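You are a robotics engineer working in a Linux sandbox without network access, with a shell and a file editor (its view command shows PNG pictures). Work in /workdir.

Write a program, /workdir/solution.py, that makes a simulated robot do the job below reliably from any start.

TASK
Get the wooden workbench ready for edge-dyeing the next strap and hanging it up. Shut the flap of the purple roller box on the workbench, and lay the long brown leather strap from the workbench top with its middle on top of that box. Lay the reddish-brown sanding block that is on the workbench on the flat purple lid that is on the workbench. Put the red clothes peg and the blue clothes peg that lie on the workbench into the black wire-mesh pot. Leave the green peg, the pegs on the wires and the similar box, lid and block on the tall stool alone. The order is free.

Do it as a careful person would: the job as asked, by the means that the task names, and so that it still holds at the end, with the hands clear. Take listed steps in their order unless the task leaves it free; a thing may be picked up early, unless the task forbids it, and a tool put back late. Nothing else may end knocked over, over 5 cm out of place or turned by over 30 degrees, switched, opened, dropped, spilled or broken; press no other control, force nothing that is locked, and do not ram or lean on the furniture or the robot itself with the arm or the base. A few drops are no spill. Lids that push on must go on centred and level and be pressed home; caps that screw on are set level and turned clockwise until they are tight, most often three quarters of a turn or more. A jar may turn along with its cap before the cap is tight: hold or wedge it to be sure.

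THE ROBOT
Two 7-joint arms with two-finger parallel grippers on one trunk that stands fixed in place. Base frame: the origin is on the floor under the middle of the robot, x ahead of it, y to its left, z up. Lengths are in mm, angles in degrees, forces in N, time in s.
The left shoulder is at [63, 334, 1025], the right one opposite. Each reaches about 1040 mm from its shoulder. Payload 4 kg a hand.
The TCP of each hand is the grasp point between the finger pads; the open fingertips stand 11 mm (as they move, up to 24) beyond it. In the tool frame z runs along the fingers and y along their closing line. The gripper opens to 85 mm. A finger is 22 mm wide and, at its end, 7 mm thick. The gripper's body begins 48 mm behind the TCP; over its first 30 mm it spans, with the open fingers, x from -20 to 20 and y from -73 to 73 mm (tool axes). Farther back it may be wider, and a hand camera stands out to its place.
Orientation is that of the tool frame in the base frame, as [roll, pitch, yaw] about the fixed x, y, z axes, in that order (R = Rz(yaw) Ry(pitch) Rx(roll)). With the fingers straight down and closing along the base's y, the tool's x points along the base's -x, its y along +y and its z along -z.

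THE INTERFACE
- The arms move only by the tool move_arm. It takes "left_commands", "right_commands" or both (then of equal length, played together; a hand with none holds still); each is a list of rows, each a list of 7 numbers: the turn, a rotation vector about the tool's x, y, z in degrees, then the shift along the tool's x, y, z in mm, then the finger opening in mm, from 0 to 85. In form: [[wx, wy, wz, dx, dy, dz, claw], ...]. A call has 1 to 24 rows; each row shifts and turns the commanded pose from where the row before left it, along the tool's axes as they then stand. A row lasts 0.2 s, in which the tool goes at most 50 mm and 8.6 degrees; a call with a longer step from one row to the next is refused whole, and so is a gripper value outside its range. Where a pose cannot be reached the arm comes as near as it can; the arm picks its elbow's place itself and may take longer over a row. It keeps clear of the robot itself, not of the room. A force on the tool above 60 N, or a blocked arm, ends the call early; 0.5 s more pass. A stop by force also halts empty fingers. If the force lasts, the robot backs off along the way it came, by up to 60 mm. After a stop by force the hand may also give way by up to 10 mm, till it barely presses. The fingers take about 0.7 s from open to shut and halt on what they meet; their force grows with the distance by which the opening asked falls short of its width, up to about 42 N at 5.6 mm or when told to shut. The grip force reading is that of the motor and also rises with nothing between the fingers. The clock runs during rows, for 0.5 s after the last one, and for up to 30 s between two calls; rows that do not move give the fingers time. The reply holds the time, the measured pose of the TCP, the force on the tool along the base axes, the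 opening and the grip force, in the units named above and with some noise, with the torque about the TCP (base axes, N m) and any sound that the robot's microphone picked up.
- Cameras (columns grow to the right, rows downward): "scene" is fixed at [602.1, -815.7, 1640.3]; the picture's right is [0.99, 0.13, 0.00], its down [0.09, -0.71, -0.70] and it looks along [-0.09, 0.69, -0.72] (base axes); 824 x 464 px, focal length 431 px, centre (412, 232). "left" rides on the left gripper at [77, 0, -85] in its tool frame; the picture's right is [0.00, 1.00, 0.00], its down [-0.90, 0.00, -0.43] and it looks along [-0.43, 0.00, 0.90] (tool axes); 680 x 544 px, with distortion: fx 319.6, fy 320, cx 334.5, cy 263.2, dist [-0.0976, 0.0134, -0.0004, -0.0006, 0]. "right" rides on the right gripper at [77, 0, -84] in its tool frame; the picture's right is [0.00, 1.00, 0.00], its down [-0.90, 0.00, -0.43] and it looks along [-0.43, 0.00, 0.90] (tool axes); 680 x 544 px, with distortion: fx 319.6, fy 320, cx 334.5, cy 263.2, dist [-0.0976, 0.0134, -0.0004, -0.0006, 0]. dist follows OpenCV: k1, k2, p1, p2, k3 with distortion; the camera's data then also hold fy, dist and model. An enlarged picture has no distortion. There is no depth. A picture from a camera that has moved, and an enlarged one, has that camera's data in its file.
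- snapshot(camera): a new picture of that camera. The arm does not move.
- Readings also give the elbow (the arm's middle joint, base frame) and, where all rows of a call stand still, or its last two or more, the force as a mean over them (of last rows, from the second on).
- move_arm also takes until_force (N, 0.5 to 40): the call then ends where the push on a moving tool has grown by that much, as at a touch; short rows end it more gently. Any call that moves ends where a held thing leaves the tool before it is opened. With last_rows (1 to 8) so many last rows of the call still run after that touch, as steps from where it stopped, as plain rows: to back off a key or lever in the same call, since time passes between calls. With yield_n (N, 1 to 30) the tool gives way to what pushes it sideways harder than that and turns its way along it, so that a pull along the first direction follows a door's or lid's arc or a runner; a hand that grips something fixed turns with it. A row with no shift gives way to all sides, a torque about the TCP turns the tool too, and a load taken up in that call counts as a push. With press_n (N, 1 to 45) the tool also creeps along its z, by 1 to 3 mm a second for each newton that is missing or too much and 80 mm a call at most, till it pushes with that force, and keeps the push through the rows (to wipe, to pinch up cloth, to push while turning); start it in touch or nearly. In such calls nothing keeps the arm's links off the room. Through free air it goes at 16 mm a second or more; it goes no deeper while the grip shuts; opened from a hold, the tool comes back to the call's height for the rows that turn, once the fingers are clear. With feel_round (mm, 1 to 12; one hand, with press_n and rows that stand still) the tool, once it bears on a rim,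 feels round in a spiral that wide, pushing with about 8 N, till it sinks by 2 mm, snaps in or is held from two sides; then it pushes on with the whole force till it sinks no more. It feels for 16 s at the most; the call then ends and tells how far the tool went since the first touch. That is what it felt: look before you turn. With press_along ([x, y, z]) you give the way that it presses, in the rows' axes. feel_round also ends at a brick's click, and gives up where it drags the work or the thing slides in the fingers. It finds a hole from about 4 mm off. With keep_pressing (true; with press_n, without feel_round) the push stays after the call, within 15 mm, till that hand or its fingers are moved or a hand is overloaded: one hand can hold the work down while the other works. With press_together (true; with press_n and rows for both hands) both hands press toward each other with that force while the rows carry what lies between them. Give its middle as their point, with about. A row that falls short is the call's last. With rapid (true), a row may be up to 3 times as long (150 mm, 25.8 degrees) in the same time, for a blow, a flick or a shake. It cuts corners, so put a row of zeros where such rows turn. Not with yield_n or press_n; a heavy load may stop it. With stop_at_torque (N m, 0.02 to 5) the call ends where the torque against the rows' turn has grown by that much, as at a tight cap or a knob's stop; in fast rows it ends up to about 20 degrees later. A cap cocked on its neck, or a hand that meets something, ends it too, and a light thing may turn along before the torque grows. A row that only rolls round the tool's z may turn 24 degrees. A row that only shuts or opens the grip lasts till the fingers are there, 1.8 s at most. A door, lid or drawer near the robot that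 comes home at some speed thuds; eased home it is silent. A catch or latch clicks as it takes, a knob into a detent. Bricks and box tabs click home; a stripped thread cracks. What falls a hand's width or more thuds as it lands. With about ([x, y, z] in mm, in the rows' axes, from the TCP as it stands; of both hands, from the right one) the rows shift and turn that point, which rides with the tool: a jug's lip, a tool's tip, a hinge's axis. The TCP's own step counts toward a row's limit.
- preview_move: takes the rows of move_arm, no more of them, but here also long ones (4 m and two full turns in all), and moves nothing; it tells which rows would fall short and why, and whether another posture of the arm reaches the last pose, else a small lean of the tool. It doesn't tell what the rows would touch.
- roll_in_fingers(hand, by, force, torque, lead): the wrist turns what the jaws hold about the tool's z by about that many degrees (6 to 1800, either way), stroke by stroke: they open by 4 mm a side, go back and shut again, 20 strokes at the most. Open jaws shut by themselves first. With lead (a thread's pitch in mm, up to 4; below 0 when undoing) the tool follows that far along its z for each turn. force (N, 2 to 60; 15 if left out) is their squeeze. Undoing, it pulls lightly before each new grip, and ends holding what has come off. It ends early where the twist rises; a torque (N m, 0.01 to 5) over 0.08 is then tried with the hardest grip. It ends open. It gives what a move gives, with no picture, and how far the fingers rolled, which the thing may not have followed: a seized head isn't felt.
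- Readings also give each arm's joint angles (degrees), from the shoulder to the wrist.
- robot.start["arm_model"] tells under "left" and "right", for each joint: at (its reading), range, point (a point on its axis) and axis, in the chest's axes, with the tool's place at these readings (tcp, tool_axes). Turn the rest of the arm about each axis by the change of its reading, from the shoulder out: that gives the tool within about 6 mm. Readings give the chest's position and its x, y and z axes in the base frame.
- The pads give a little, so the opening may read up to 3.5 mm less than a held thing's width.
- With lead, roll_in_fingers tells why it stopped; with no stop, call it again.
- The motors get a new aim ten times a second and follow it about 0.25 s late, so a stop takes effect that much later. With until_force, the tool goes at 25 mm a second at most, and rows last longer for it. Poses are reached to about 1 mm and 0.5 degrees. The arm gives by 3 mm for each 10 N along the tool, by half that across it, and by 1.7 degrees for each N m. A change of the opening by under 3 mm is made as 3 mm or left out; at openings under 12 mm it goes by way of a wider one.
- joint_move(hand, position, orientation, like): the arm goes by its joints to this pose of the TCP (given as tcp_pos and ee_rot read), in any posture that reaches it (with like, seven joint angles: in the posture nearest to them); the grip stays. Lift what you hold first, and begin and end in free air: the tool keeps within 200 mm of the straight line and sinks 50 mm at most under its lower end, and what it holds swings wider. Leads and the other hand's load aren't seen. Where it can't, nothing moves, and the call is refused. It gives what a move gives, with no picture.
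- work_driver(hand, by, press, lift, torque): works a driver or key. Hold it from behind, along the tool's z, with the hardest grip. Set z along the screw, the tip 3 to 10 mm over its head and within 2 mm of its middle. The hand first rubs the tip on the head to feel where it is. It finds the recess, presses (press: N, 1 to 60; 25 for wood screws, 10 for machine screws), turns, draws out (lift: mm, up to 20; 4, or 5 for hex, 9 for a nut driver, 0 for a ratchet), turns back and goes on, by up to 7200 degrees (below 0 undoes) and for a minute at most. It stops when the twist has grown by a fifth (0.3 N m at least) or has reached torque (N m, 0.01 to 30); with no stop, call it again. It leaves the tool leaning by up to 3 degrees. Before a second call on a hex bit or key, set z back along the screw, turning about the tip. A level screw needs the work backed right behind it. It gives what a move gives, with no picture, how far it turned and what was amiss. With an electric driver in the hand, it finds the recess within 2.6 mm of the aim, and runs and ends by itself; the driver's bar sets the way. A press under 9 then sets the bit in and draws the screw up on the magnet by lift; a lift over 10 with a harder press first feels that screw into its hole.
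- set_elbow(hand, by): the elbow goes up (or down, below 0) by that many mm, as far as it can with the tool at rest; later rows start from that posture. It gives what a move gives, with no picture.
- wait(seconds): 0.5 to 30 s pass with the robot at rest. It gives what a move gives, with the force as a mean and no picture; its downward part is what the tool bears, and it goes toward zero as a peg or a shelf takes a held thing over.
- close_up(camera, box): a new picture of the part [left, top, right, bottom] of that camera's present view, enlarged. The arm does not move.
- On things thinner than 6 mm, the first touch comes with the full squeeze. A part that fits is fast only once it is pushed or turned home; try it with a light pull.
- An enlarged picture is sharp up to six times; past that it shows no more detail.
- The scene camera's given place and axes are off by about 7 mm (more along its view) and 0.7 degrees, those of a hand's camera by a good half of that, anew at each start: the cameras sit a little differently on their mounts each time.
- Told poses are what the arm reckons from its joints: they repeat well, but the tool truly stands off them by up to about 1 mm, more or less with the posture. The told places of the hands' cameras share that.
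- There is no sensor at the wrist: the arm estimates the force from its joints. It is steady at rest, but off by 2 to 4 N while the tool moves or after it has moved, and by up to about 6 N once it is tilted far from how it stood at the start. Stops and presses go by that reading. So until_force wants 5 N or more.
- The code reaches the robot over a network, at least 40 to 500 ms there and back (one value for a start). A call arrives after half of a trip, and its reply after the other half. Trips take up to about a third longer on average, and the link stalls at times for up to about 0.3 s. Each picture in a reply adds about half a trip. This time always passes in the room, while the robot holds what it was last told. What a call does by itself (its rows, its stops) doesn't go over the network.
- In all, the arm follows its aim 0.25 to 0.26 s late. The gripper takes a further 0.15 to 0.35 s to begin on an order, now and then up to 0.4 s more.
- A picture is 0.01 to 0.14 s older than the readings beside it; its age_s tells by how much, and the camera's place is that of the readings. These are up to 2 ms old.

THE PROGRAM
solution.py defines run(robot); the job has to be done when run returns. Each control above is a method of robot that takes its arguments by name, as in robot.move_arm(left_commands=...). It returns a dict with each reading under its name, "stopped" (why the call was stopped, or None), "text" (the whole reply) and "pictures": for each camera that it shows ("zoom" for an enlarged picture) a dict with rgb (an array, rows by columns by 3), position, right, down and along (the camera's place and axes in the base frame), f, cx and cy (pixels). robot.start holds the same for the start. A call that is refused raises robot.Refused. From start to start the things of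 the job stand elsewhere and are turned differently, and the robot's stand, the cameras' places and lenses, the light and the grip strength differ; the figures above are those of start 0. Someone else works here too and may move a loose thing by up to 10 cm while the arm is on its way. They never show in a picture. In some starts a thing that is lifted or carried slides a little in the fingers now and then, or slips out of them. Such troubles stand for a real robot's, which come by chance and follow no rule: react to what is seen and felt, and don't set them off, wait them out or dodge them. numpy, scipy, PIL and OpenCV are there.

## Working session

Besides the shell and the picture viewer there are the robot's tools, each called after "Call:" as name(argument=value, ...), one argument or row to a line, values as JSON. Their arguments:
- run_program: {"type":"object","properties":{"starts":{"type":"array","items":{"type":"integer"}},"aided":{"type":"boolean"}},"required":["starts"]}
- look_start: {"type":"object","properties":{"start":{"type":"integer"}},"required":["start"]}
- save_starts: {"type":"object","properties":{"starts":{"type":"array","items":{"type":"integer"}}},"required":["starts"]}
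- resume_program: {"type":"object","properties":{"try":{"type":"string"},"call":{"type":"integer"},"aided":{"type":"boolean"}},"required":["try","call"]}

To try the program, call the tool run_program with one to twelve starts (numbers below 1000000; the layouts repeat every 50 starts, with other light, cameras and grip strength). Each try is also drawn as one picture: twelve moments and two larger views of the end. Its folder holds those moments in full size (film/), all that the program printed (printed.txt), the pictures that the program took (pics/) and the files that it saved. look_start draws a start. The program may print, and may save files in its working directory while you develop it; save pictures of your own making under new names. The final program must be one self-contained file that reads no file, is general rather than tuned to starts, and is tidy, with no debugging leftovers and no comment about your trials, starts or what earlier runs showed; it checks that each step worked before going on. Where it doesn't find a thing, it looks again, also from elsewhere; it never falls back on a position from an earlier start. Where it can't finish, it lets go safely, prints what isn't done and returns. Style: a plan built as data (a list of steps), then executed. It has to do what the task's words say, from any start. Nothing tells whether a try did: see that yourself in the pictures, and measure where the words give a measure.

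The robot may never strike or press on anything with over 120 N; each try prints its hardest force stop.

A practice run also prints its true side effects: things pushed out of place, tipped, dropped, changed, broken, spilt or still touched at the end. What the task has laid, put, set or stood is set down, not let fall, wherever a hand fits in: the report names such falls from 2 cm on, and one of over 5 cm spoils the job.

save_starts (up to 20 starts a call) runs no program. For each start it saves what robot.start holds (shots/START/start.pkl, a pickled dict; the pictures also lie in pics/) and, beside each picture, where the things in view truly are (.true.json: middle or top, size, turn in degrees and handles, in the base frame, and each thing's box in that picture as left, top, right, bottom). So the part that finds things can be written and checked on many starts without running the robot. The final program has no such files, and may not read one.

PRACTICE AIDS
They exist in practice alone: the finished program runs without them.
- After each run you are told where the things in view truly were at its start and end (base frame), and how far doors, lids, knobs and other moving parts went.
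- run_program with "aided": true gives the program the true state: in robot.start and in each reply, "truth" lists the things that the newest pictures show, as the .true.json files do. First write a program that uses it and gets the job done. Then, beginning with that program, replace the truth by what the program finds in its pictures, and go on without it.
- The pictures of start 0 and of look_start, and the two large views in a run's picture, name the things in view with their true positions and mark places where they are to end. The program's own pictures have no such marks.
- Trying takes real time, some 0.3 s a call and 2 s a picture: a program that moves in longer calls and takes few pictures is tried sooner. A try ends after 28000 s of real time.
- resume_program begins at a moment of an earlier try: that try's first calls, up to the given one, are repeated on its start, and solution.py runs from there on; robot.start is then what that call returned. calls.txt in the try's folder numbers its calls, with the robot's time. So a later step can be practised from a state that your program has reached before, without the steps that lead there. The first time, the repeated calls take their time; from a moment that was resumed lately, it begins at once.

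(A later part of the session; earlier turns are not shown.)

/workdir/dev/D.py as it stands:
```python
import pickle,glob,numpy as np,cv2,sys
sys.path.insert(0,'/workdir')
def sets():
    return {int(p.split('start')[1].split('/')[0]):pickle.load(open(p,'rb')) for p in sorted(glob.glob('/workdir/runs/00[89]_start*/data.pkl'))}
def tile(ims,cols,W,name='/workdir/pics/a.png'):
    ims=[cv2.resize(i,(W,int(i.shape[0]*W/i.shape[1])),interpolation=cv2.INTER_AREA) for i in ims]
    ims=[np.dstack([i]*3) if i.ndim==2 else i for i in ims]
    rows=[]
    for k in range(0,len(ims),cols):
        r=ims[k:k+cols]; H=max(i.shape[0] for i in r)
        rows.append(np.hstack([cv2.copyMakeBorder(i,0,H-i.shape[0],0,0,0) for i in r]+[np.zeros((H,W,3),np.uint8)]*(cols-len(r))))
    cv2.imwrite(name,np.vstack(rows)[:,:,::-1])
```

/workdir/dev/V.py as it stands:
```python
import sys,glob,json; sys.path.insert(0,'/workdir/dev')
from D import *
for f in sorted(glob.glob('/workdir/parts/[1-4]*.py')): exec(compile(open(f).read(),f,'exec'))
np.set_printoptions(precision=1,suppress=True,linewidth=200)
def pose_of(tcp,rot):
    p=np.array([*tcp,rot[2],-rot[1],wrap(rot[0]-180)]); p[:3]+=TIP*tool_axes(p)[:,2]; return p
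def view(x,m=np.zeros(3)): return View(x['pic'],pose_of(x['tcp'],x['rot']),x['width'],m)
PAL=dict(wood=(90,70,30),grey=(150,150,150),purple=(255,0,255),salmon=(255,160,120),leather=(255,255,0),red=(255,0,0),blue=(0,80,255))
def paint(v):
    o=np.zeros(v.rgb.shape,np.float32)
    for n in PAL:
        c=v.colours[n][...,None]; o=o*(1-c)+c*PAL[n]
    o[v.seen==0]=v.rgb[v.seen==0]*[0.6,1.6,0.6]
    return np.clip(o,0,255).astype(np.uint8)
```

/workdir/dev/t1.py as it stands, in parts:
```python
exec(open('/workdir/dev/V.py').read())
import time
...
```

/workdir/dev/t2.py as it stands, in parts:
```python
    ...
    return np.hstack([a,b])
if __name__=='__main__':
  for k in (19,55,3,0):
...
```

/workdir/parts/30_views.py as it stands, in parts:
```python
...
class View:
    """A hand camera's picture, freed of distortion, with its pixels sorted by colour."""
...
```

Call:
run_program(
  starts=[1],
  aided=true,
)

```text
start 1: the program ran to its end; ended at 700 s after 357 calls; force stops 0; side effects: none; picture: runs/010_start1/film.png
truly, at the start (base frame, mm): sanding block middle [701.0, 382.0, 808.0], turned 146.0 degrees; roller box lid middle [575.0, 215.0, 810.0], turned -55.0 degrees; clothes peg middle [740.0, -179.0, 806.0], turned -44.0 degrees; pen pot middle [607.0, -77.0, 849.0], turned 165.0 degrees; clothes peg middle [740.0, -299.0, 806.0], turned -44.0 degrees; roller box flap middle [723.0, 52.0, 858.0], turned to 115.0 degrees (shut 0.0, open 115.0); 19 mm leather strap middle [836.0, 85.0, 801.0], its own corners [[820.0, -71.0, 801.0], [854.0, -355.0, 801.0], [854.0, 525.0, 801.0], [835.0, 525.0, 801.0]], 100% lying open; roller box middle [660.0, 66.0, 816.0], turned 174.0 degrees; dye roller middle [637.0, 67.0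, 821.0], turned to -0.0 degrees (shut 0.0, open 360.0); peg jaw middle [745.0, -180.0, 806.0], turned to -0.0 degrees (shut 0.0, open 27.0); peg jaw middle [745.0, -300.0, 806.0], turned to -0.0 degrees (shut 0.0, open 27.0)
truly, at the end (base frame, mm): sanding block middle [575.0, 213.0, 828.0], turned 125.0 degrees; roller box lid middle [575.0, 215.0, 810.0], turned -55.0 degrees; clothes peg middle [607.0, -75.0, 823.0], turned 5.0 degrees; pen pot middle [607.0, -76.0, 849.0], turned 165.0 degrees; clothes peg middle [609.0, -74.0, 810.0], turned 9.0 degrees; roller box flap middle [685.0, 55.0, 831.0], turned to -0.0 degrees (shut 0.0, open 115.0); 19 mm leather strap middle [680.0, 69.0, 808.0], its own corners [[681.0, -80.0, 802.0], [731.0, -361.0, 801.0], [648.0, 502.0, 801.0], [629.0, 500.0, 801.0]], 100% lying open; roller box middle [662.0, 65.0, 816.0], turned 174.0 degrees
truly, parts that move: roller box flap turns from 0 (shut) to 115 (open) degrees: 115 at the start, -0 to 115 on the way, -0 at the end; dye roller turns from 0 (shut) to 360 (open) degrees: -0 at the start, -0 to 0.5 on the way, 0.5 at the end; peg jaw turns from 0 (shut) to 27 (open) degrees: -0 at the start, -0 to -0 on the way, -0 at the end; peg jaw turns from 0 (shut) to 27 (open) degrees: -0 at the start, -0 to -0 on the way, -0 at the end; peg jaw turns from 0 (shut) to 27 (open) degrees: -0 at the start, -0 to -0 on the way, -0 at the end; buckle prong turns from 0 (shut) to 170 (open) degrees: -0 at the start, -0 to -0 on the way, -0 at the end; buckle prong turns from 0 (shut) to 170 (open) degrees: -0 at the start, -0 to -0 on the way, -0 at the end; desk fan speed dial turns from 0 (shut) to 120 (open) degrees: 0 at the start, 0 to 0 on the way, 0 at the end
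put the red peg into the pot: not found: red peg
put the red peg into the pot: not found: red peg
put the red peg into the pot: not found: red peg
put the red peg into the pot: not found: red peg
put the red peg into the pot: not found: red peg
put the red peg into the pot: not found: red peg
put the red peg into the pot: not found: red peg
put the red peg into the pot: not found: red peg
not done: put the red peg into the pot
```

View /workdir/runs/010_start1/film.png

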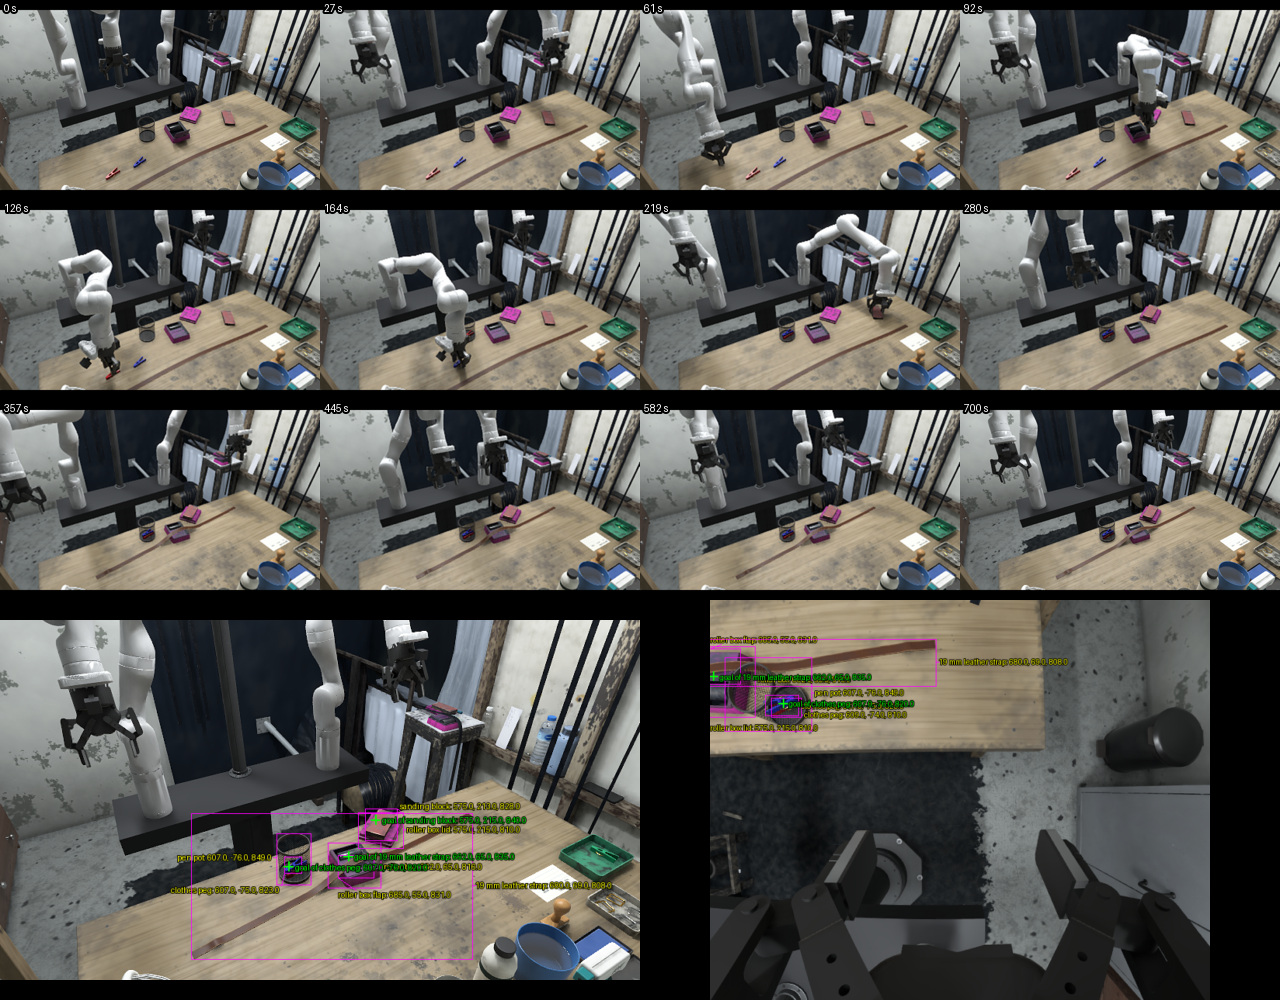

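```bash
cd /workdir; wc -l parts/* dev/debug.py; grep -v '^view' runs/010_start1/log.txt | grep -v '^   t' | cut -c1-170 | head -130
```

```text
  111 parts/10_head.py
  114 parts/20_arms.py
  126 parts/30_views.py
  218 parts/35_things.py
  154 parts/40_bench.py
  242 parts/50_worker.py
  357 parts/60_job.py
   58 parts/70_plan.py
   51 dev/debug.py
 1431 total
try_hand left height 800.0 (seen 799.0) mount [0.7 0.  0.3]
try_hand right height 799.8 (seen 799.0) mount [ 1.1 -2.   0.5]
locate lid [575.2 214.6 125. ] floor 800 q0.92
locate box [659.3  67.6 173. ] floor 800 q0.76
locate pot [607.5 -75.5   0. ] floor 800 q0.61
locate block [704.2 380.7 146. ] floor 800 q0.78
check_pot red peg False
locate red peg [ 742.4 -297.   289. ] floor 800 q0.90
check_pot blue peg False
locate blue peg [ 741.2 -177.8  288.5] floor 800 q0.82
take_stock missing [] potted set() on box False strap [827.7  86. ] [ 845.7 -350.1  848.6  521.9] [-436.7  436.7]
==== STEP shut the flap of the roller box
choose left [758.6  47.4 868.9  83.    0.   -9. ] cost 11.7 clear [25.]
     fit purple 32.0 [659.3  67.6 173. ] -> [662.   72.9 173.5] q0.73
choose left [761.4  53.5 868.9  83.5   0.   -9. ] cost 11.7 clear [25.]
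     fit purple 32.0 [662.   72.9 173.5] -> [662.9  72.3 174.5] q0.63
choose left [762.7  54.6 868.9  84.5   0.   -9. ] cost 11.7 clear [25.]
locate box [664.   69.7 173. ] floor 800 q0.80 shut
==== STEP put the red peg into the pot
choose right [ 743.4 -299.8  800.9  -71.     0.     0. ] cost 0.0 clear [65.1]
     fit red 13.0 [ 742.4 -297.   289. ] -> [ 742.6 -300.6  288.5] q0.84
choose right [ 743.6 -303.5  800.9  -71.5    0.     0. ] cost 0.0 clear [68.9]
     fit red 13.0 [ 742.6 -300.6  288.5] -> [ 741.7 -299.4  288.5] q0.75
choose right [ 742.7 -302.2  800.9  -71.5    0.     0. ] cost 0.0 clear [67.4]
choose right [608.8 -80.3 869.9 -75.    0.    0. ] cost 0.0 clear [80.3]
     fit red 13.0 [ 741.7 -299.4  288.5] -> [ 743.  -300.   289.5] q0.53
     fit grey 98.0 [607.5 -75.5   0. ] -> [609.  -76.5   0. ] q0.72
choose right [609.  -80.6 869.9 -75.    0.    0. ] cost 0.0 clear [80.3]
     fit red 13.0 [ 743.  -300.   289.5] -> [ 743. -300.  289.] q0.52
     fit grey 98.0 [609.  -76.5   0. ] -> [608.5 -76.    0. ] q0.68
choose right [608.5 -80.1 869.9 -75.    0.    0. ] cost 0.0 clear [80.3]
     fit red 13.0 [ 743. -300.  289.] -> [ 742.8 -299.5  289. ] q0.51
     fit grey 98.0 [608.5 -76.    0. ] -> [608.  -75.5   0. ] q0.58
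     fit grey 98.0 [608.  -75.5   0. ] -> [608.5 -74.5   0. ] q0.64
check_pot red peg True
==== STEP put the blue peg into the pot
choose right [ 742.2 -180.7  800.9  -71.5    0.     0. ] cost 0.0 clear [65.8]
     fit blue 13.0 [ 741.2 -177.8  288.5] -> [ 742.8 -179.4  289.5] q0.74
choose right [ 743.8 -182.2  800.9  -70.5    0.     0. ] cost 0.0 clear [67.6]
     fit blue 13.0 [ 742.8 -179.4  289.5] -> [ 741.9 -179.8  289.5] q0.79
choose right [ 742.9 -182.6  800.9  -70.5    0.     0. ] cost 0.0 clear [67.]
choose right [609.3 -77.4 871.9 -75.    0.    0. ] cost 0.0 clear [82.3]
     fit blue 13.0 [ 741.9 -179.8  289.5] -> [ 743.1 -178.8  291. ] q0.69
     fit grey 98.0 [608.5 -74.5   0. ] -> [609.  -75.5   0. ] q0.63
choose right [608.5 -79.2 871.9 -75.    0.    0. ] cost 0.0 clear [82.3]
     fit blue 13.0 [ 743.1 -178.8  291. ] -> [ 742.7 -179.   290.5] q0.70
     fit grey 98.0 [609.  -75.5   0. ] -> [608.5 -75.5   0. ] q0.62
choose right [608.4 -79.1 871.9 -75.    0.    0. ] cost 0.0 clear [82.3]
     fit blue 13.0 [ 742.7 -179.   290.5] -> [ 742.7 -179.   291. ] q0.61
     fit grey 98.0 [608.5 -75.5   0. ] -> [608. -76.   0.] q0.47
     fit grey 98.0 [608. -76.   0.] -> [608. -74.   0.] q0.58
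check_pot blue peg True
check_pot red peg False
==== STEP lay the sanding block on the lid
choose left [704.2 380.7 798.9 -34.    0.    0. ] cost 0.0 clear [79.3]
     fit salmon 17.0 [704.2 380.7 146. ] -> [701.5 380.2 146. ] q0.88
choose left [701.5 380.2 798.9 -34.    0.    0. ] cost 0.0 clear [76.8]
     fit salmon 17.0 [701.5 380.2 146. ] -> [682.8 466.1 146. ] q0.78
locate block [682.8 465.8 146. ] floor 800 q0.78
choose left [682.8 466.1 798.9 -34.    0.    0. ] cost 0.0 clear [129.3]
     fit salmon 17.0 [682.8 466.1 146. ] -> [687.2 458.3 146. ] q0.86
choose left [687.2 458.3 798.9 -34.    0.    0. ] cost 0.0 clear [125.5]
     fit salmon 17.0 [687.2 458.3 146. ] -> [685.  460.4 146. ] q0.76
choose left [685.  460.4 798.9 -34.    0.    0. ] cost 0.0 clear [125.9]
choose left [575.2 214.6 818.9 -55.    0.    0. ] cost 0.0 clear [40.8]
     fit salmon 17.0 [685.  460.4 146. ] -> [682.6 459.5 147. ] q0.87
     fit purple 20.0 [575.2 214.6 125. ] -> [572.5 213.3 125. ] q0.93
choose left [575.  213.2 818.9 -56.    0.    0. ] cost 0.0 clear [41.8]
     fit salmon 17.0 [682.6 459.5 147. ] -> [683.5 460.8 146. ] q0.86
     fit purple 20.0 [572.5 213.3 125. ] -> [574.4 214.  125. ] q0.88
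choose left [575.7 213.1 818.9 -55.    0.    0. ] cost 0.0 clear [41.]
     fit salmon 17.0 [575.7 211.3 124. ] -> [575.7 211.3 124. ] q0.90
locate block [575.7 211.3 124. ] floor 820 q0.90
     fit purple 20.0 [574.4 214.  125. ] -> [575.2 212.1 125. ] q0.90
==== STEP lay the strap across the roller box
locate lid [575.6 214.6 125. ] floor 800 q0.89
locate box [662.7  66.1 173.5] floor 800 q0.79 shut
locate pot [607.5 -74.    0. ] floor 800 q0.53
     fit salmon 17.0 [571.2 217.8 124.5] -> [576.9 213.2 124.5] q0.76
locate block [576.9 213.2 124.5] floor 820 q0.76
check_pot red peg False
locate red peg [0. 0. 0.] floor 800 q-1.00
check_pot blue peg True
take_stock missing ['red peg'] potted {'blue peg'} on box False strap [828.2  86. ] [ 846.7 -350.   848.6  522. ] [-436.6  436.6]
locate lid [575.1 214.5 125.5] floor 800 q0.88
locate box [662.7  66.1 173.5] floor 800 q0.79 shut
locate pot [607.5 -75.    0. ] floor 800 q0.62
     fit salmon 17.0 [577.  213.7 120. ] -> [576.7 212.3 125. ] q0.78
locate block [576.7 212.3 125. ] floor 820 q0.78
check_pot red peg False
locate red peg [0. 0. 0.] floor 800 q-1.00
check_pot blue peg True
take_stock missing ['red peg'] potted {'blue peg'} on box False strap [828.2  86.1] [ 846.6 -350.   849.3  522. ] [-436.6  436.6]
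     fit grey 98.0 [607.5 -75.    0. ] -> [608.5 -74.    0. ] q0.58
check_pot blue peg True
check_pot red peg False
plan_lane Lane(place=array([680.6,  67.6,   5. ]), offsets={'left': np.float64(390.0), 'right': np.float64(-390.0)}, heights={'left': np.float64(806.8700011125025), 'righ
pinch_point ('left', np.float64(390.0)) [846.5 475.1] survey [849.8 475.4]
pinch_point ('right', np.float64(-390.0)) [ 844.6 -304. ] survey [ 844.4 -303.4]
     fit purple 32.0 [662.7  66.1 173.5] -> [662.2  66.1 174.5] q0.38
locate box [662.   65.5 175. ] floor 800 q0.39 shut
     fit grey 98.0 [608.5 -74.    0. ] -> [607.5 -74.    0. ] q0.37
locate pot [607.5 -74.    0. ] floor 800 q0.37
locate lid [575.4 214.7 125. ] floor 800 q0.89
locate box [662.8  66.  173.5] floor 800 q0.53 shut
locate pot [607.5 -74.5   0. ] floor 800 q0.52
     fit salmon 17.0 [570.9 218.5 123.5] -> [577.  213.  123.5] q0.77
locate block [577.  213.  123.5] floor 820 q0.77
check_pot red peg False
locate red peg [0. 0. 0.] floor 800 q-1.00
check_pot blue peg True
take_stock missing ['red peg'] potted {'blue peg'} on box True strap [679.4  69.1] [ 726.  -358.3  643.6  497.7] [-430.1  430.1]
locate lid [575.3 214.5 126. ] floor 800 q0.88
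locate box [662.4  66.3 173. ] floor 800 q0.54 shut
locate pot [607.5 -75.    0. ] floor 800 q0.62
     fit salmon 17.0 [577.9 214.2 120. ] -> [577.2 212.6 123.5] q0.78
locate block [577.2 212.6 123.5] floor 820 q0.78
check_pot red peg False
locate red peg [0. 0. 0.] floor 800 q-1.00
check_pot blue peg True
take_stock missing ['red peg'] potted {'blue peg'} on box True strap [680.6  69.2] [ 726.4 -358.3  644.6  497.8] [-430.1  430.1]
     fit grey 98.0 [607.5 -75.    0. ] -> [608.5 -74.    0. ] q0.55
check_pot blue peg True
check_pot red peg False
==== STEP put the red peg into the pot
PRINT put the red peg into the pot: not found: red peg
locate lid [576.7 214.4 126. ] floor 800 q0.88
locate box [663.2  66.2 173. ] floor 800 q0.52 shut
locate pot [608.5 -74.5   0. ] floor 800 q0.54
     fit salmon 17.0 [571.2 217.4 127. ] -> [577.1 213.  124. ] q0.76
```

```bash
cd /workdir && L=runs/010_start1/log.txt; sed -n '/STEP shut the flap/,/STEP put the red/p' $L | grep '^   t' | sed 's/ r \[.*\] w[0-9.]* F\[[^]]*\]//' | cut -c1-150; echo; sed -n '/^plan_lane/,/^locate lid/p' $L | grep '^   t' | cut -c1-230
```

```text
   t82.9 l [ 659.6  398.9 1069.7    0.2   22.     0.2] w85.1 F[ 1.2 -1.8  0.3]  
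   t87.1 l [760.   48.6 958.1  83.1  -0.8 -13.2] w0.0 F[ 0.6 -1.5 -0.2]  
   t91.6 l [762.3  55.  892.7  83.4   0.2  -9.4] w0.0 F[ 0.6 -0.3 -0.2]  
   t94.5 l [763.5  56.2 867.7  84.4   0.3  -9.4] w0.0 F[-0.6 -0.8 -0.9]  
   t99.1 l [691.3  62.5 866.6  84.4   0.2  -9.4] w0.0 F[ 0.3 -2.4 -0.4]  
   t101.1 l [671.3  64.5 848.3  84.5   0.3  -9.4] w0.0 F[ 0.8 -1.2  0.7]  
   t103.3 l [671.7  64.5 835.6  84.5   0.3  -9.4] w0.0 F[-0.3  0.   0.9] stopped in row 6 (left hand): the force on the tool changed by as much 
   t105.8 l [672.1  63.7 831.4  84.4   0.1  -9.9] w0.0 F[-4.1  1.7 13.7]  ['heard: click']
   t107.6 l [672.1  63.9 929.   84.4   0.2  -9.4] w0.0 F[ 0.8 -0.8  0.6]  
   t108.7 l [671.7  63.1 939.9  84.4   0.2  -9.4] w0.0 F[ 0.6 -0.8 -0.9]  
   t110.1 l [660.9  46.7 970.1  84.6   0.1   0. ] w0.0 F[ 0.7 -2.  -1.4]  

   t287.4 l [823.5 475.9 938.9  -0.2  24.1   0. ] w40.3 F[ 0.  -0.6 -0.2] r [ 817.8 -303.1  941.7    3.4   24.3    0.1] w40.0 F[-1.   0.8 -1.9]  
   t289.1 l [823.1 476.  937.9  -0.2  24.    0. ] w40.3 F[-0.4 -1.  -0.7] r [ 818.  -305.5  940.2    3.1   23.8    0. ] w40.0 F[ 0.1 -1.  -1.1]  
   t293.3 l [822.8 475.5 874.8  -0.2  24.1   0. ] w40.3 F[ 0.2 -1.   0.7] r [ 817.4 -306.7  876.     3.1   23.8    0. ] w40.0 F[-0.4 -1.1 -0.8]  
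   t298.1 l [854.4 475.4 815.7  -0.2  24.    0. ] w40.3 F[-1.3 -1.5  1. ] r [ 852.1 -305.4  816.8    3.1   23.8    0. ] w40.0 F[-1.6  0.5 -0.8]  
   t300.2 l [855.9 475.4 804.4  -0.2  24.1   0.1] w40.3 F[ 1.1 -0.7  2.4] r [ 852.  -304.8  817.4    3.1   23.8    0. ] w40.0 F[-1.6  0.2 -0.8] stopped in row 5 (left hand): the force on the tool changed by as much 
   t302.4 l [855.1 475.8 804.6  -0.2  24.1   0. ] w40.3 F[ 0.6 -1.   1.5] r [ 852.9 -305.   805.3    3.2   23.8   -0.1] w40.0 F[-0.5  0.4  1.6] stopped in row 5 (right hand): the force on the tool changed by as muc 
   t309.6 l [858.2 467.9 806.2  -0.2  24.7  -0.7] w7.3 F[ 1.9 -7.9  9.8] r [ 854.1 -295.1  807.3    3.5   24.5    0.7] w2.5 F[-3.8  7.5 10.5]  
   t311.2 l [853.3 463.5 806.7  -0.2  24.    0.4] w6.4 F[ 1.6 -2.7  4.9] r [ 852.6 -294.8  806.9   -0.4   23.8   -0.6] w2.5 F[2.3 0.1 5.6]  
   t312.9 l [853.  459.6 808.   -0.1  23.2   0.3] w2.0 F[ 1.2 -0.6  1.7] r [ 851.9 -289.3  807.2   -0.2   23.8   -0.2] w2.5 F[ 0.1 -0.9  2.5]  
   t316.7 l [ 854.8  457.1 1002.4    0.    24.1   -0.1] w2.0 F[ 2.  -2.7 -0.3] r [ 853.  -284.8 1001.2   -0.2   23.7    0. ] w2.5 F[ 0.3  0.  -2.1]  
   t320.3 l [ 656.1  438.3 1002.2    5.1   24.1  -14.1] w2.0 F[ 1.4 -1.1  0. ] r [ 721.5 -302.5 1004.     4.9   24.2   13.9] w2.5 F[-1.7  2.  -0.7]  
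   t324.9 l [655.6 438.5 951.6   5.   24.   -0.4] w2.0 F[ 2.  -1.7  0.6] r [ 721.2 -302.5  953.1    4.9   24.3    0.2] w2.5 F[-1.3 -0.2 -1. ]  
   t330.7 l [657.6 440.2 836.7   5.2  24.2  -0.1] w2.0 F[-0.3 -2.2  0.2] r [ 722.8 -304.6  838.5    4.9   24.3    0.2] w2.5 F[ 0.4  1.9 -1.6]  
   t332.8 l [656.3 441.  810.1   4.7  23.9   0. ] w2.0 F[ 0.8 -1.9  0.6] r [ 723.1 -305.   809.6    4.9   24.3    0.2] w2.5 F[-1.   1.9 -0.8]  
   t334.9 l [656.3 441.8 810.2   4.7  23.9   0. ] w40.0 F[ 0.8 -0.9 -0.1] r [ 724.1 -305.6  809.6    4.9   24.3    0.2] w40.3 F[ 0.2  2.  -0.4]  
   t337.1 l [656.5 441.8 939.8   4.7  24.    0. ] w40.0 F[ 0.8 -1.2  0. ] r [ 724.1 -305.1  940.     4.9   24.3    0.2] w40.3 F[-0.1 -0.8 -1.8]  
   t341.4 l [ 450.4  330.9 1099.8   -0.2   34.9    0. ] w85.1 F[ 0.4 -2.  -0.9] r [ 450.5 -330.  1100.3    0.2   34.9    0.1] w85.1 F[-0.2 -0.3 -0.7]  
   t345.7 l [ 659.8  170.5 1069.5    0.    21.9    0.2] w85.1 F[-0.3 -1.  -0.6] r [ 659.2 -168.3 1070.4    0.    22.    -0.1] w85.1 F[-0.5  0.4 -1.6]  
   t349.9 l [ 660.8  400.5 1069.     0.    21.9    0. ] w85.1 F[ 1.2 -1.8  0.5] r [ 659.5 -398.3 1070.     0.1   21.8   -0.1] w85.1 F[-0.1  0.7  0.5]  
```

```bash
cd /workdir && cat > dev/R.py <<'EOF'
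exec(open('/workdir/dev/V.py').read())
import time
def load(run):
    return pickle.load(open(glob.glob(f'/workdir/runs/{run}*/views.pkl')[0],'rb'))
def mk(e):
    p=dict(e[0]); p['rgb']=cv2.imdecode(p['rgb'],1); return View(p,e[1],e[2],e[3])
def show(run,idx,cols=4,W=480,painted=False):
    P=load(run); ims=[]
    for i in idx:
        v=mk(P[i]); im=np.clip(v.rgb,0,255).astype(np.uint8); cv2.putText(im,str(i),(45,75),0,1.2,(0,255,0),3); ims.append(im)
        if painted: ims.append(paint(v))
    tile(ims,cols,W)
if __name__=='__main__' and len(sys.argv)>2 and sys.argv[0].endswith('R.py'):
    pt=sys.argv[2]=='p'; show(sys.argv[1],[int(a) for a in sys.argv[2+pt:]],painted=pt)
EOF
grep -n -E '^view|STEP|plan_lane' runs/010_start1/log.txt | cut -c1-24 | head -64 | tr '\n' ';'; python3 dev/R.py 010_start1 6 15 16 19 21 22 30 32 33 34 48 50 51
```

```text
6:view 0 left [('ng bloc;7:view 1 right [('ng blo;9:view 2 left [('ng bloc;10:view 3 right [('ng bl;12:view 4 left [('ng blo;13:view 5 right [('ng bl;18:view 6 left [('ng blo;27:view 7 right [('ng bl;34:view 8 left [('ng blo;35:view 9 right [('ng bl;37:view 10 left [('ng bl;38:view 11 right [('ng b;40:view 12 left [('ng bl;41:view 13 right [('ng b;51:==== STEP shut the fl;55:view 14 left [('ng bl;59:view 15 left [('ng bl;70:view 16 left [('ng bl;72:==== STEP put the red;77:view 17 right [('ng b;81:view 18 right [('ng b;90:view 19 right [('ng b;95:view 20 right [('ng b;101:view 21 right [('ng ;107:view 22 right [('ng ;110:==== STEP put the bl;113:view 23 right [('ng ;117:view 24 right [('ng ;126:view 25 right [('ng ;131:view 26 right [('ng ;137:view 27 right [('ng ;143:view 28 right [('ng ;147:==== STEP lay the sa;152:view 29 left [('ng b;157:view 30 left [('ng b;163:view 31 left [('ng b;167:view 32 left [('ng b;176:view 33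 left [('ng b;181:view 34 left [('ng b;190:view 35 left [('ng b;194:==== STEP lay the st;196:view 36 left [('ng b;197:view 37 right [('ng ;199:view 38 left [('ng b;200:view 39 right [('ng ;203:view 40 left [('ng b;204:view 41 right [('ng ;215:view 42 left [('ng b;216:view 43 right [('ng ;218:view 44 left [('ng b;219:view 45 right [('ng ;221:view 46 left [('ng b;222:view 47 right [('ng ;234:view 48 right [('ng ;238:plan_lane Lane(place;242:view 49 left [('ng b;244:view 50 right [('ng ;254:view 51 left [('ng b;255:view 52 right [('ng ;266:view 53 left [('ng b;267:view 54 right [('ng ;269:view 55 left [('ng b;270:view 56 right [('ng ;272:view 57 left [('ng b;
```

View /workdir/pics/a.png

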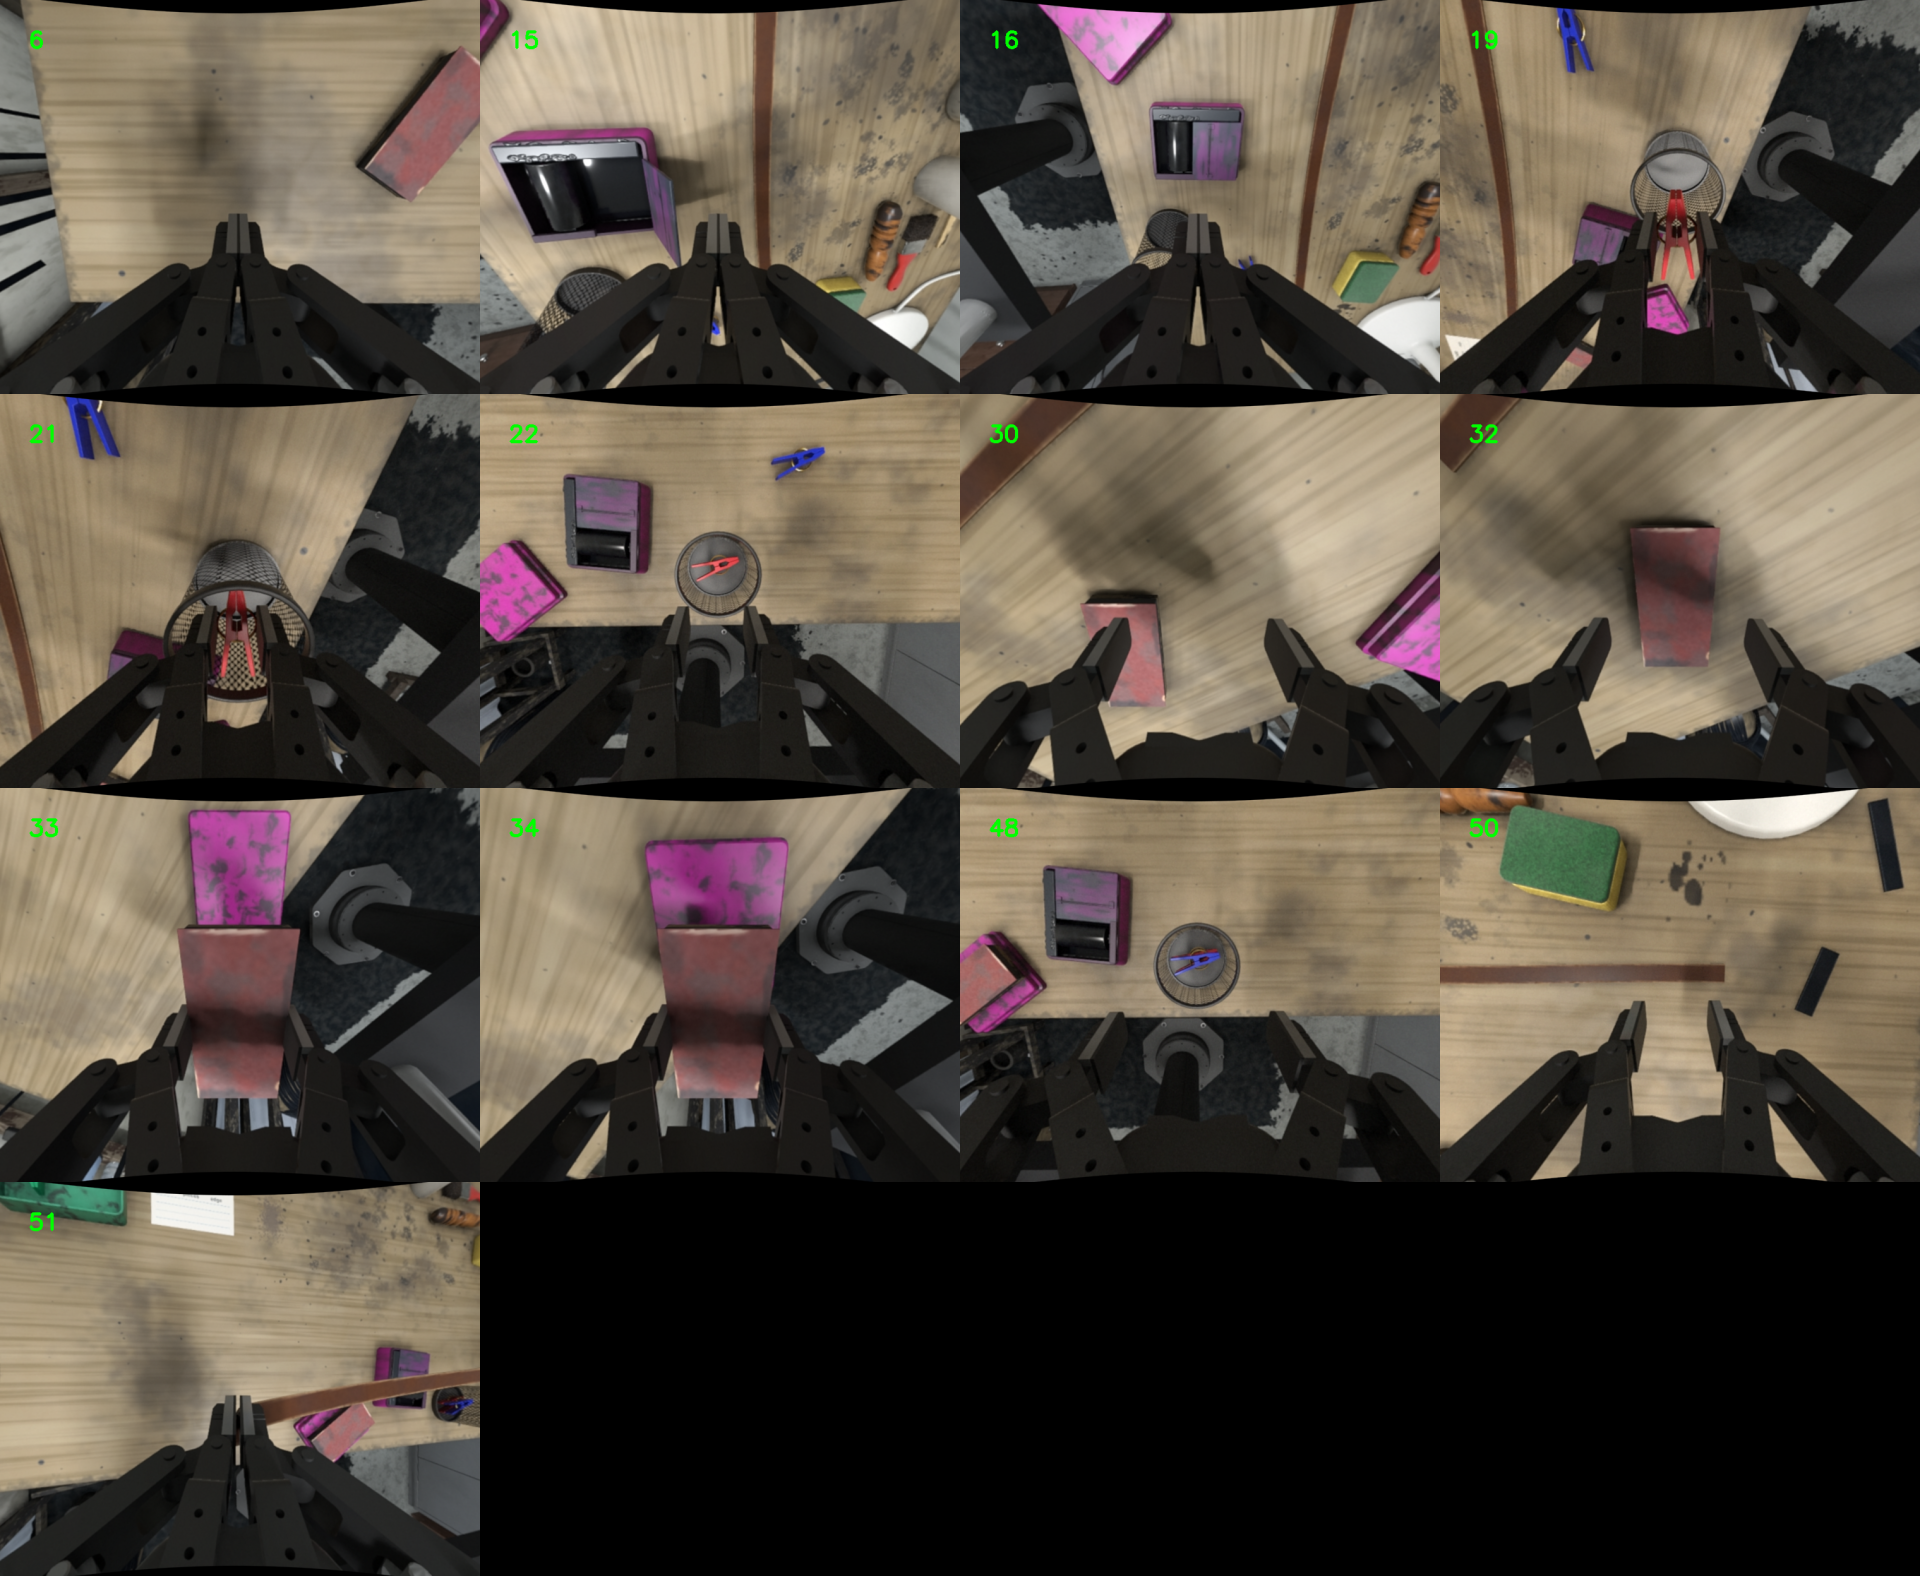

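```bash
cd /workdir && wc -l parts/*.py dev/debug.py && cat parts/10_head.py parts/20_arms.py
```

```text
  111 parts/10_head.py
  114 parts/20_arms.py
  126 parts/30_views.py
  218 parts/35_things.py
  154 parts/40_bench.py
  242 parts/50_worker.py
  357 parts/60_job.py
   58 parts/70_plan.py
   51 dev/debug.py
 1431 total
"""Ready the workbench: shut the roller box, pegs into the pot, block on the lid, strap across the box.

Lengths are in mm, angles in degrees, forces in N.
A hand's pose is [x, y, z, yaw, pitch, roll]: the middle of the shut fingertips, the heading of the
tool's x, the lean of the fingers toward that heading, and their lean to the left of it.
A thing's place is [x, y, yaw] on the bench.
"""
import copy
import itertools
from dataclasses import dataclass, replace

import cv2
import numpy as np
from scipy import ndimage
from scipy.spatial.transform import Rotation

HANDS = ("left", "right")
UP = np.array([0.0, 0.0, 1.0])

TIP = 24.0              # shut fingertips beyond the TCP
OPEN = 85.0
TRAVEL = 140.0          # fingertips over the bench on their way, above all that stands in the work area


class Trouble(Exception):
    """An attempt at a step did not work out."""


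# ---------------------------------------------------------------- geometry

def heading(angle):
    a = np.radians(angle)
    return np.stack([np.cos(a), np.sin(a)], -1)


def bearing(vector):
    return np.degrees(np.arctan2(vector[..., 1], vector[..., 0]))


def wrap(angle, period=360.0):
    return (angle + period / 2) % period - period / 2


def norm(vector):
    return np.linalg.norm(vector, axis=-1)


def turned(points, angle):
    c, s = np.cos(np.radians(angle)), np.sin(np.radians(angle))
    return np.stack([c * points[..., 0] - s * points[..., 1], s * points[..., 0] + c * points[..., 1]], -1)


def to_bench(place, points):
    return place[..., :2] + turned(np.asarray(points, float), place[..., 2])


def to_thing(place, points):
    return turned(points[..., :2] - place[:2], -place[2])


def at_height(points, z):
    return np.concatenate([points, np.broadcast_to(z, points.shape[:-1])[..., None]], -1)


def grid(*axes):
    return np.array(list(itertools.product(*axes)), float)


def tool_axes(pose):
    angles = np.stack([180 + pose[..., 5], -pose[..., 4], pose[..., 3]], -1)
    return Rotation.from_euler("xyz", angles.reshape(-1, 3), degrees=True).as_matrix().reshape(*pose.shape[:-1], 3, 3)


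def lifted(pose, by):
    return pose + [0, 0, by, 0, 0, 0]


def tip_shortfall(opening):
    """How far the fingertips stand behind their shut place at this opening."""
    link = 57.15
    return link - np.sqrt(link ** 2 - (opening / 2 - 6) ** 2)


def fingertip_corners(opening):
    half = opening / 2
    return grid([-11, 11], [-half - 7, -half, half, half + 7], [-tip_shortfall(opening)])


def lowest_corner(pose, opening):
    """Height of the lowest fingertip corner over the pose's point."""
    return (tool_axes(pose)[..., 2, :] @ fingertip_corners(opening).T).min(-1)


def hand_points(opening):
    """Points on the outside of the hand, in tool axes from the pose's point."""
    half, short = opening / 2, tip_shortfall(opening)
    knuckle = 63 + 10 * opening / OPEN
    profile = [(11, half + 7, short), (11, half + 13, short + 15), (12, half + 17, short + 28),
               (14, half + 32, short + 43), (14, (half + 32 + knuckle) / 2, short / 2 + 62),
               (14, knuckle, 82), (14, knuckle - 3, 100), (20, half + 10, short + 45), (20, 25, 75)]
    fingers = [grid([-x, 0, x], [-y, y], [-back]) for x, y, back in profile]
    rings = [at_height(radius * heading(np.arange(0, 360, 30)), -back)
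             for radius, back in ((40, 100), (45, 130), (48, 170), (48, 240), (50, 330))]
    fittings = [grid([55, 80, 108], [-24, 0, 24], [-95, -145]), grid([-62], [-22, 22], [-105, -150]),
                grid([90], [-45, 0, 45], [-190, -230])]
    return np.concatenate([fingertip_corners(opening)] + fingers + rings + fittings)


def hand_at(poses, opening):
    return poses[..., None, :3] + hand_points(opening) @ tool_axes(poses).swapaxes(-1, -2)

# ---------------------------------------------------------------- arms

class Arms:
    """Moves the hands through poses and keeps the latest readings."""

    STRETCH_MARGIN = 7.0
    WRIST_TURN = 130.0

    def __init__(self, robot):
        self.robot = robot
        self.reading, self.clicks = robot.start, 0
        self.pose, self.opening, self.shoulder, self.span, self.wrist = {}, {}, {}, {}, {}
        for hand in HANDS:
            model = robot.start["arm_model"][hand]
            joints = np.array(model["point"]) + robot.start["chest position"]
            self.shoulder[hand] = np.append(joints[0, :2], joints[1, 2])
            self.span[hand] = norm(joints[3] - joints[1]) + norm(joints[5] - joints[3]) - self.STRETCH_MARGIN
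            self.wrist[hand] = norm(np.subtract(model["tcp"], model["point"][5])) + TIP
            self.opening[hand] = OPEN
            wound = model["axis"][6][2] * model["at"][6]
            self.pose[hand] = self.measured(hand, near_yaw=wound)

    def measured(self, hand, near_yaw=None):
        roll, pitch, yaw = self.reading[hand + "_ee_rot"]
        near_yaw = self.pose[hand][3] if near_yaw is None else near_yaw
        pose = np.array([*self.reading[hand + "_tcp_pos"], near_yaw + wrap(yaw - near_yaw), -pitch, wrap(roll - 180)])
        pose[:3] += TIP * tool_axes(pose)[:, 2]
        return pose

    def width(self, hand):
        return self.reading[hand + "_grip_width"]

    def note(self, reading):
        self.reading = reading
        self.clicks += any(line.startswith("heard") and "click" in line for line in reading["text"].splitlines())

    def spare_reach(self, hand, pose):
        """How much farther the arm could stretch; negative where the pose is out of reach."""
        arm = pose[..., :3] - self.wrist[hand] * tool_axes(pose)[..., 2] - self.shoulder[hand]
        wound_up = np.abs(pose[..., 3] - bearing(arm)) > self.WRIST_TURN
        return np.where(wound_up, -1e3, self.span[hand] - norm(arm))

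    def within_reach(self, hand, pose):
        """The pose, with the fingers leaning away from the shoulder as far as the arm's length demands."""
        away = heading(bearing(pose[:2] - self.shoulder[hand][:2]) - pose[3])
        options = pose + np.arange(0, 50, 0.5)[:, None] * [0, 0, 0, 0, *away]
        return options[np.argmax(self.spare_reach(hand, options) >= -1)]

    def move(self, targets, step=40.0, opening=None, **options):
        """Goes straight to {hand: pose}; tells whether the whole way was gone without a stop."""
        count = 1
        for hand, target in targets.items():
            way = target - self.pose[hand]
            count = max(count, np.ceil(norm(way[:3]) / step), np.ceil(norm(way[3:]) / 7.0))
            if opening is not None:
                self.opening[hand] = opening
        shares = np.arange(1, count + 1) / count
        return self.follow({hand: self.pose[hand] + shares[:, None] * (target - self.pose[hand])
                            for hand, target in targets.items()}, **options)

    def follow(self, paths, **options):
        """Goes through {hand: poses}, a pose a row; tells whether the whole way was gone without a stop."""
        paths = {hand: [self.within_reach(hand, pose) for pose in path] for hand, path in paths.items()}
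        return all(self.play({hand: path[i:i + 24] for hand, path in paths.items()}, **options)
                   for i in range(0, max(map(len, paths.values())), 24))

    def play(self, paths, **options):
        commands = {}
        for hand, path in paths.items():
            poses = np.array([self.pose[hand], *path])
            axes = tool_axes(poses)
            shifts = np.einsum("nij,ni->nj", axes[:-1], np.diff(poses[:, :3] - TIP * axes[:, :, 2], axis=0))
            turns = Rotation.from_matrix(axes[:-1].transpose(0, 2, 1) @ axes[1:]).as_rotvec(degrees=True)
            commands[hand + "_commands"] = np.c_[turns, shifts, np.full(len(path), self.opening[hand])].tolist()
        self.note(self.robot.move_arm(**commands, **options))
        for hand, path in paths.items():
            self.pose[hand] = path[-1]
            error = self.measured(hand) - path[-1]
            if self.reading["stopped"] or norm(error[:3]) > 2.5 or norm(error[3:]) > 1.5:
                self.pose[hand] = path[-1] + error
        return not self.reading["stopped"]

    def go(self, targets, **options):
        """A move through free air, which has to arrive."""
        for _ in range(2):
            if not self.move(targets, **options):
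                raise Trouble("a move was stopped: " + self.reading["stopped"])
            if all(norm((self.pose[h] - self.within_reach(h, t))[:3]) < 1 for h, t in targets.items()):
                return
        if any(norm((self.pose[h] - t)[:3]) > 8 for h, t in targets.items()):
            raise Trouble("a hand did not get to its place")

    def feel(self, hand, target, force=6.0):
        """Goes gently toward the target; tells whether the hand touched something on the way."""
        return not self.move({hand: target}, step=4.0, until_force=force)

    def grip(self, hands, opening):
        for hand in hands:
            self.opening[hand] = opening
        self.play({hand: [self.pose[hand]] * 3 for hand in hands})

    def press(self, hands, force, openings):
        """Pushes straight down with this force while the fingers go through these openings."""
        commands = {hand + "_commands": [[0.0] * 6 + [opening] for opening in openings] for hand in hands}
        down = -tool_axes(self.pose[hands[0]])[2]
        self.note(self.robot.move_arm(**commands, press_n=force, press_along=down.tolist()))
        for hand in hands:
            self.opening[hand], self.pose[hand] = openings[-1], self.measured(hand)

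    def settle(self):
        self.note(self.robot.wait(seconds=0.5))

    def raise_elbow(self, hand):
        self.note(self.robot.set_elbow(hand=hand, by=300))
```

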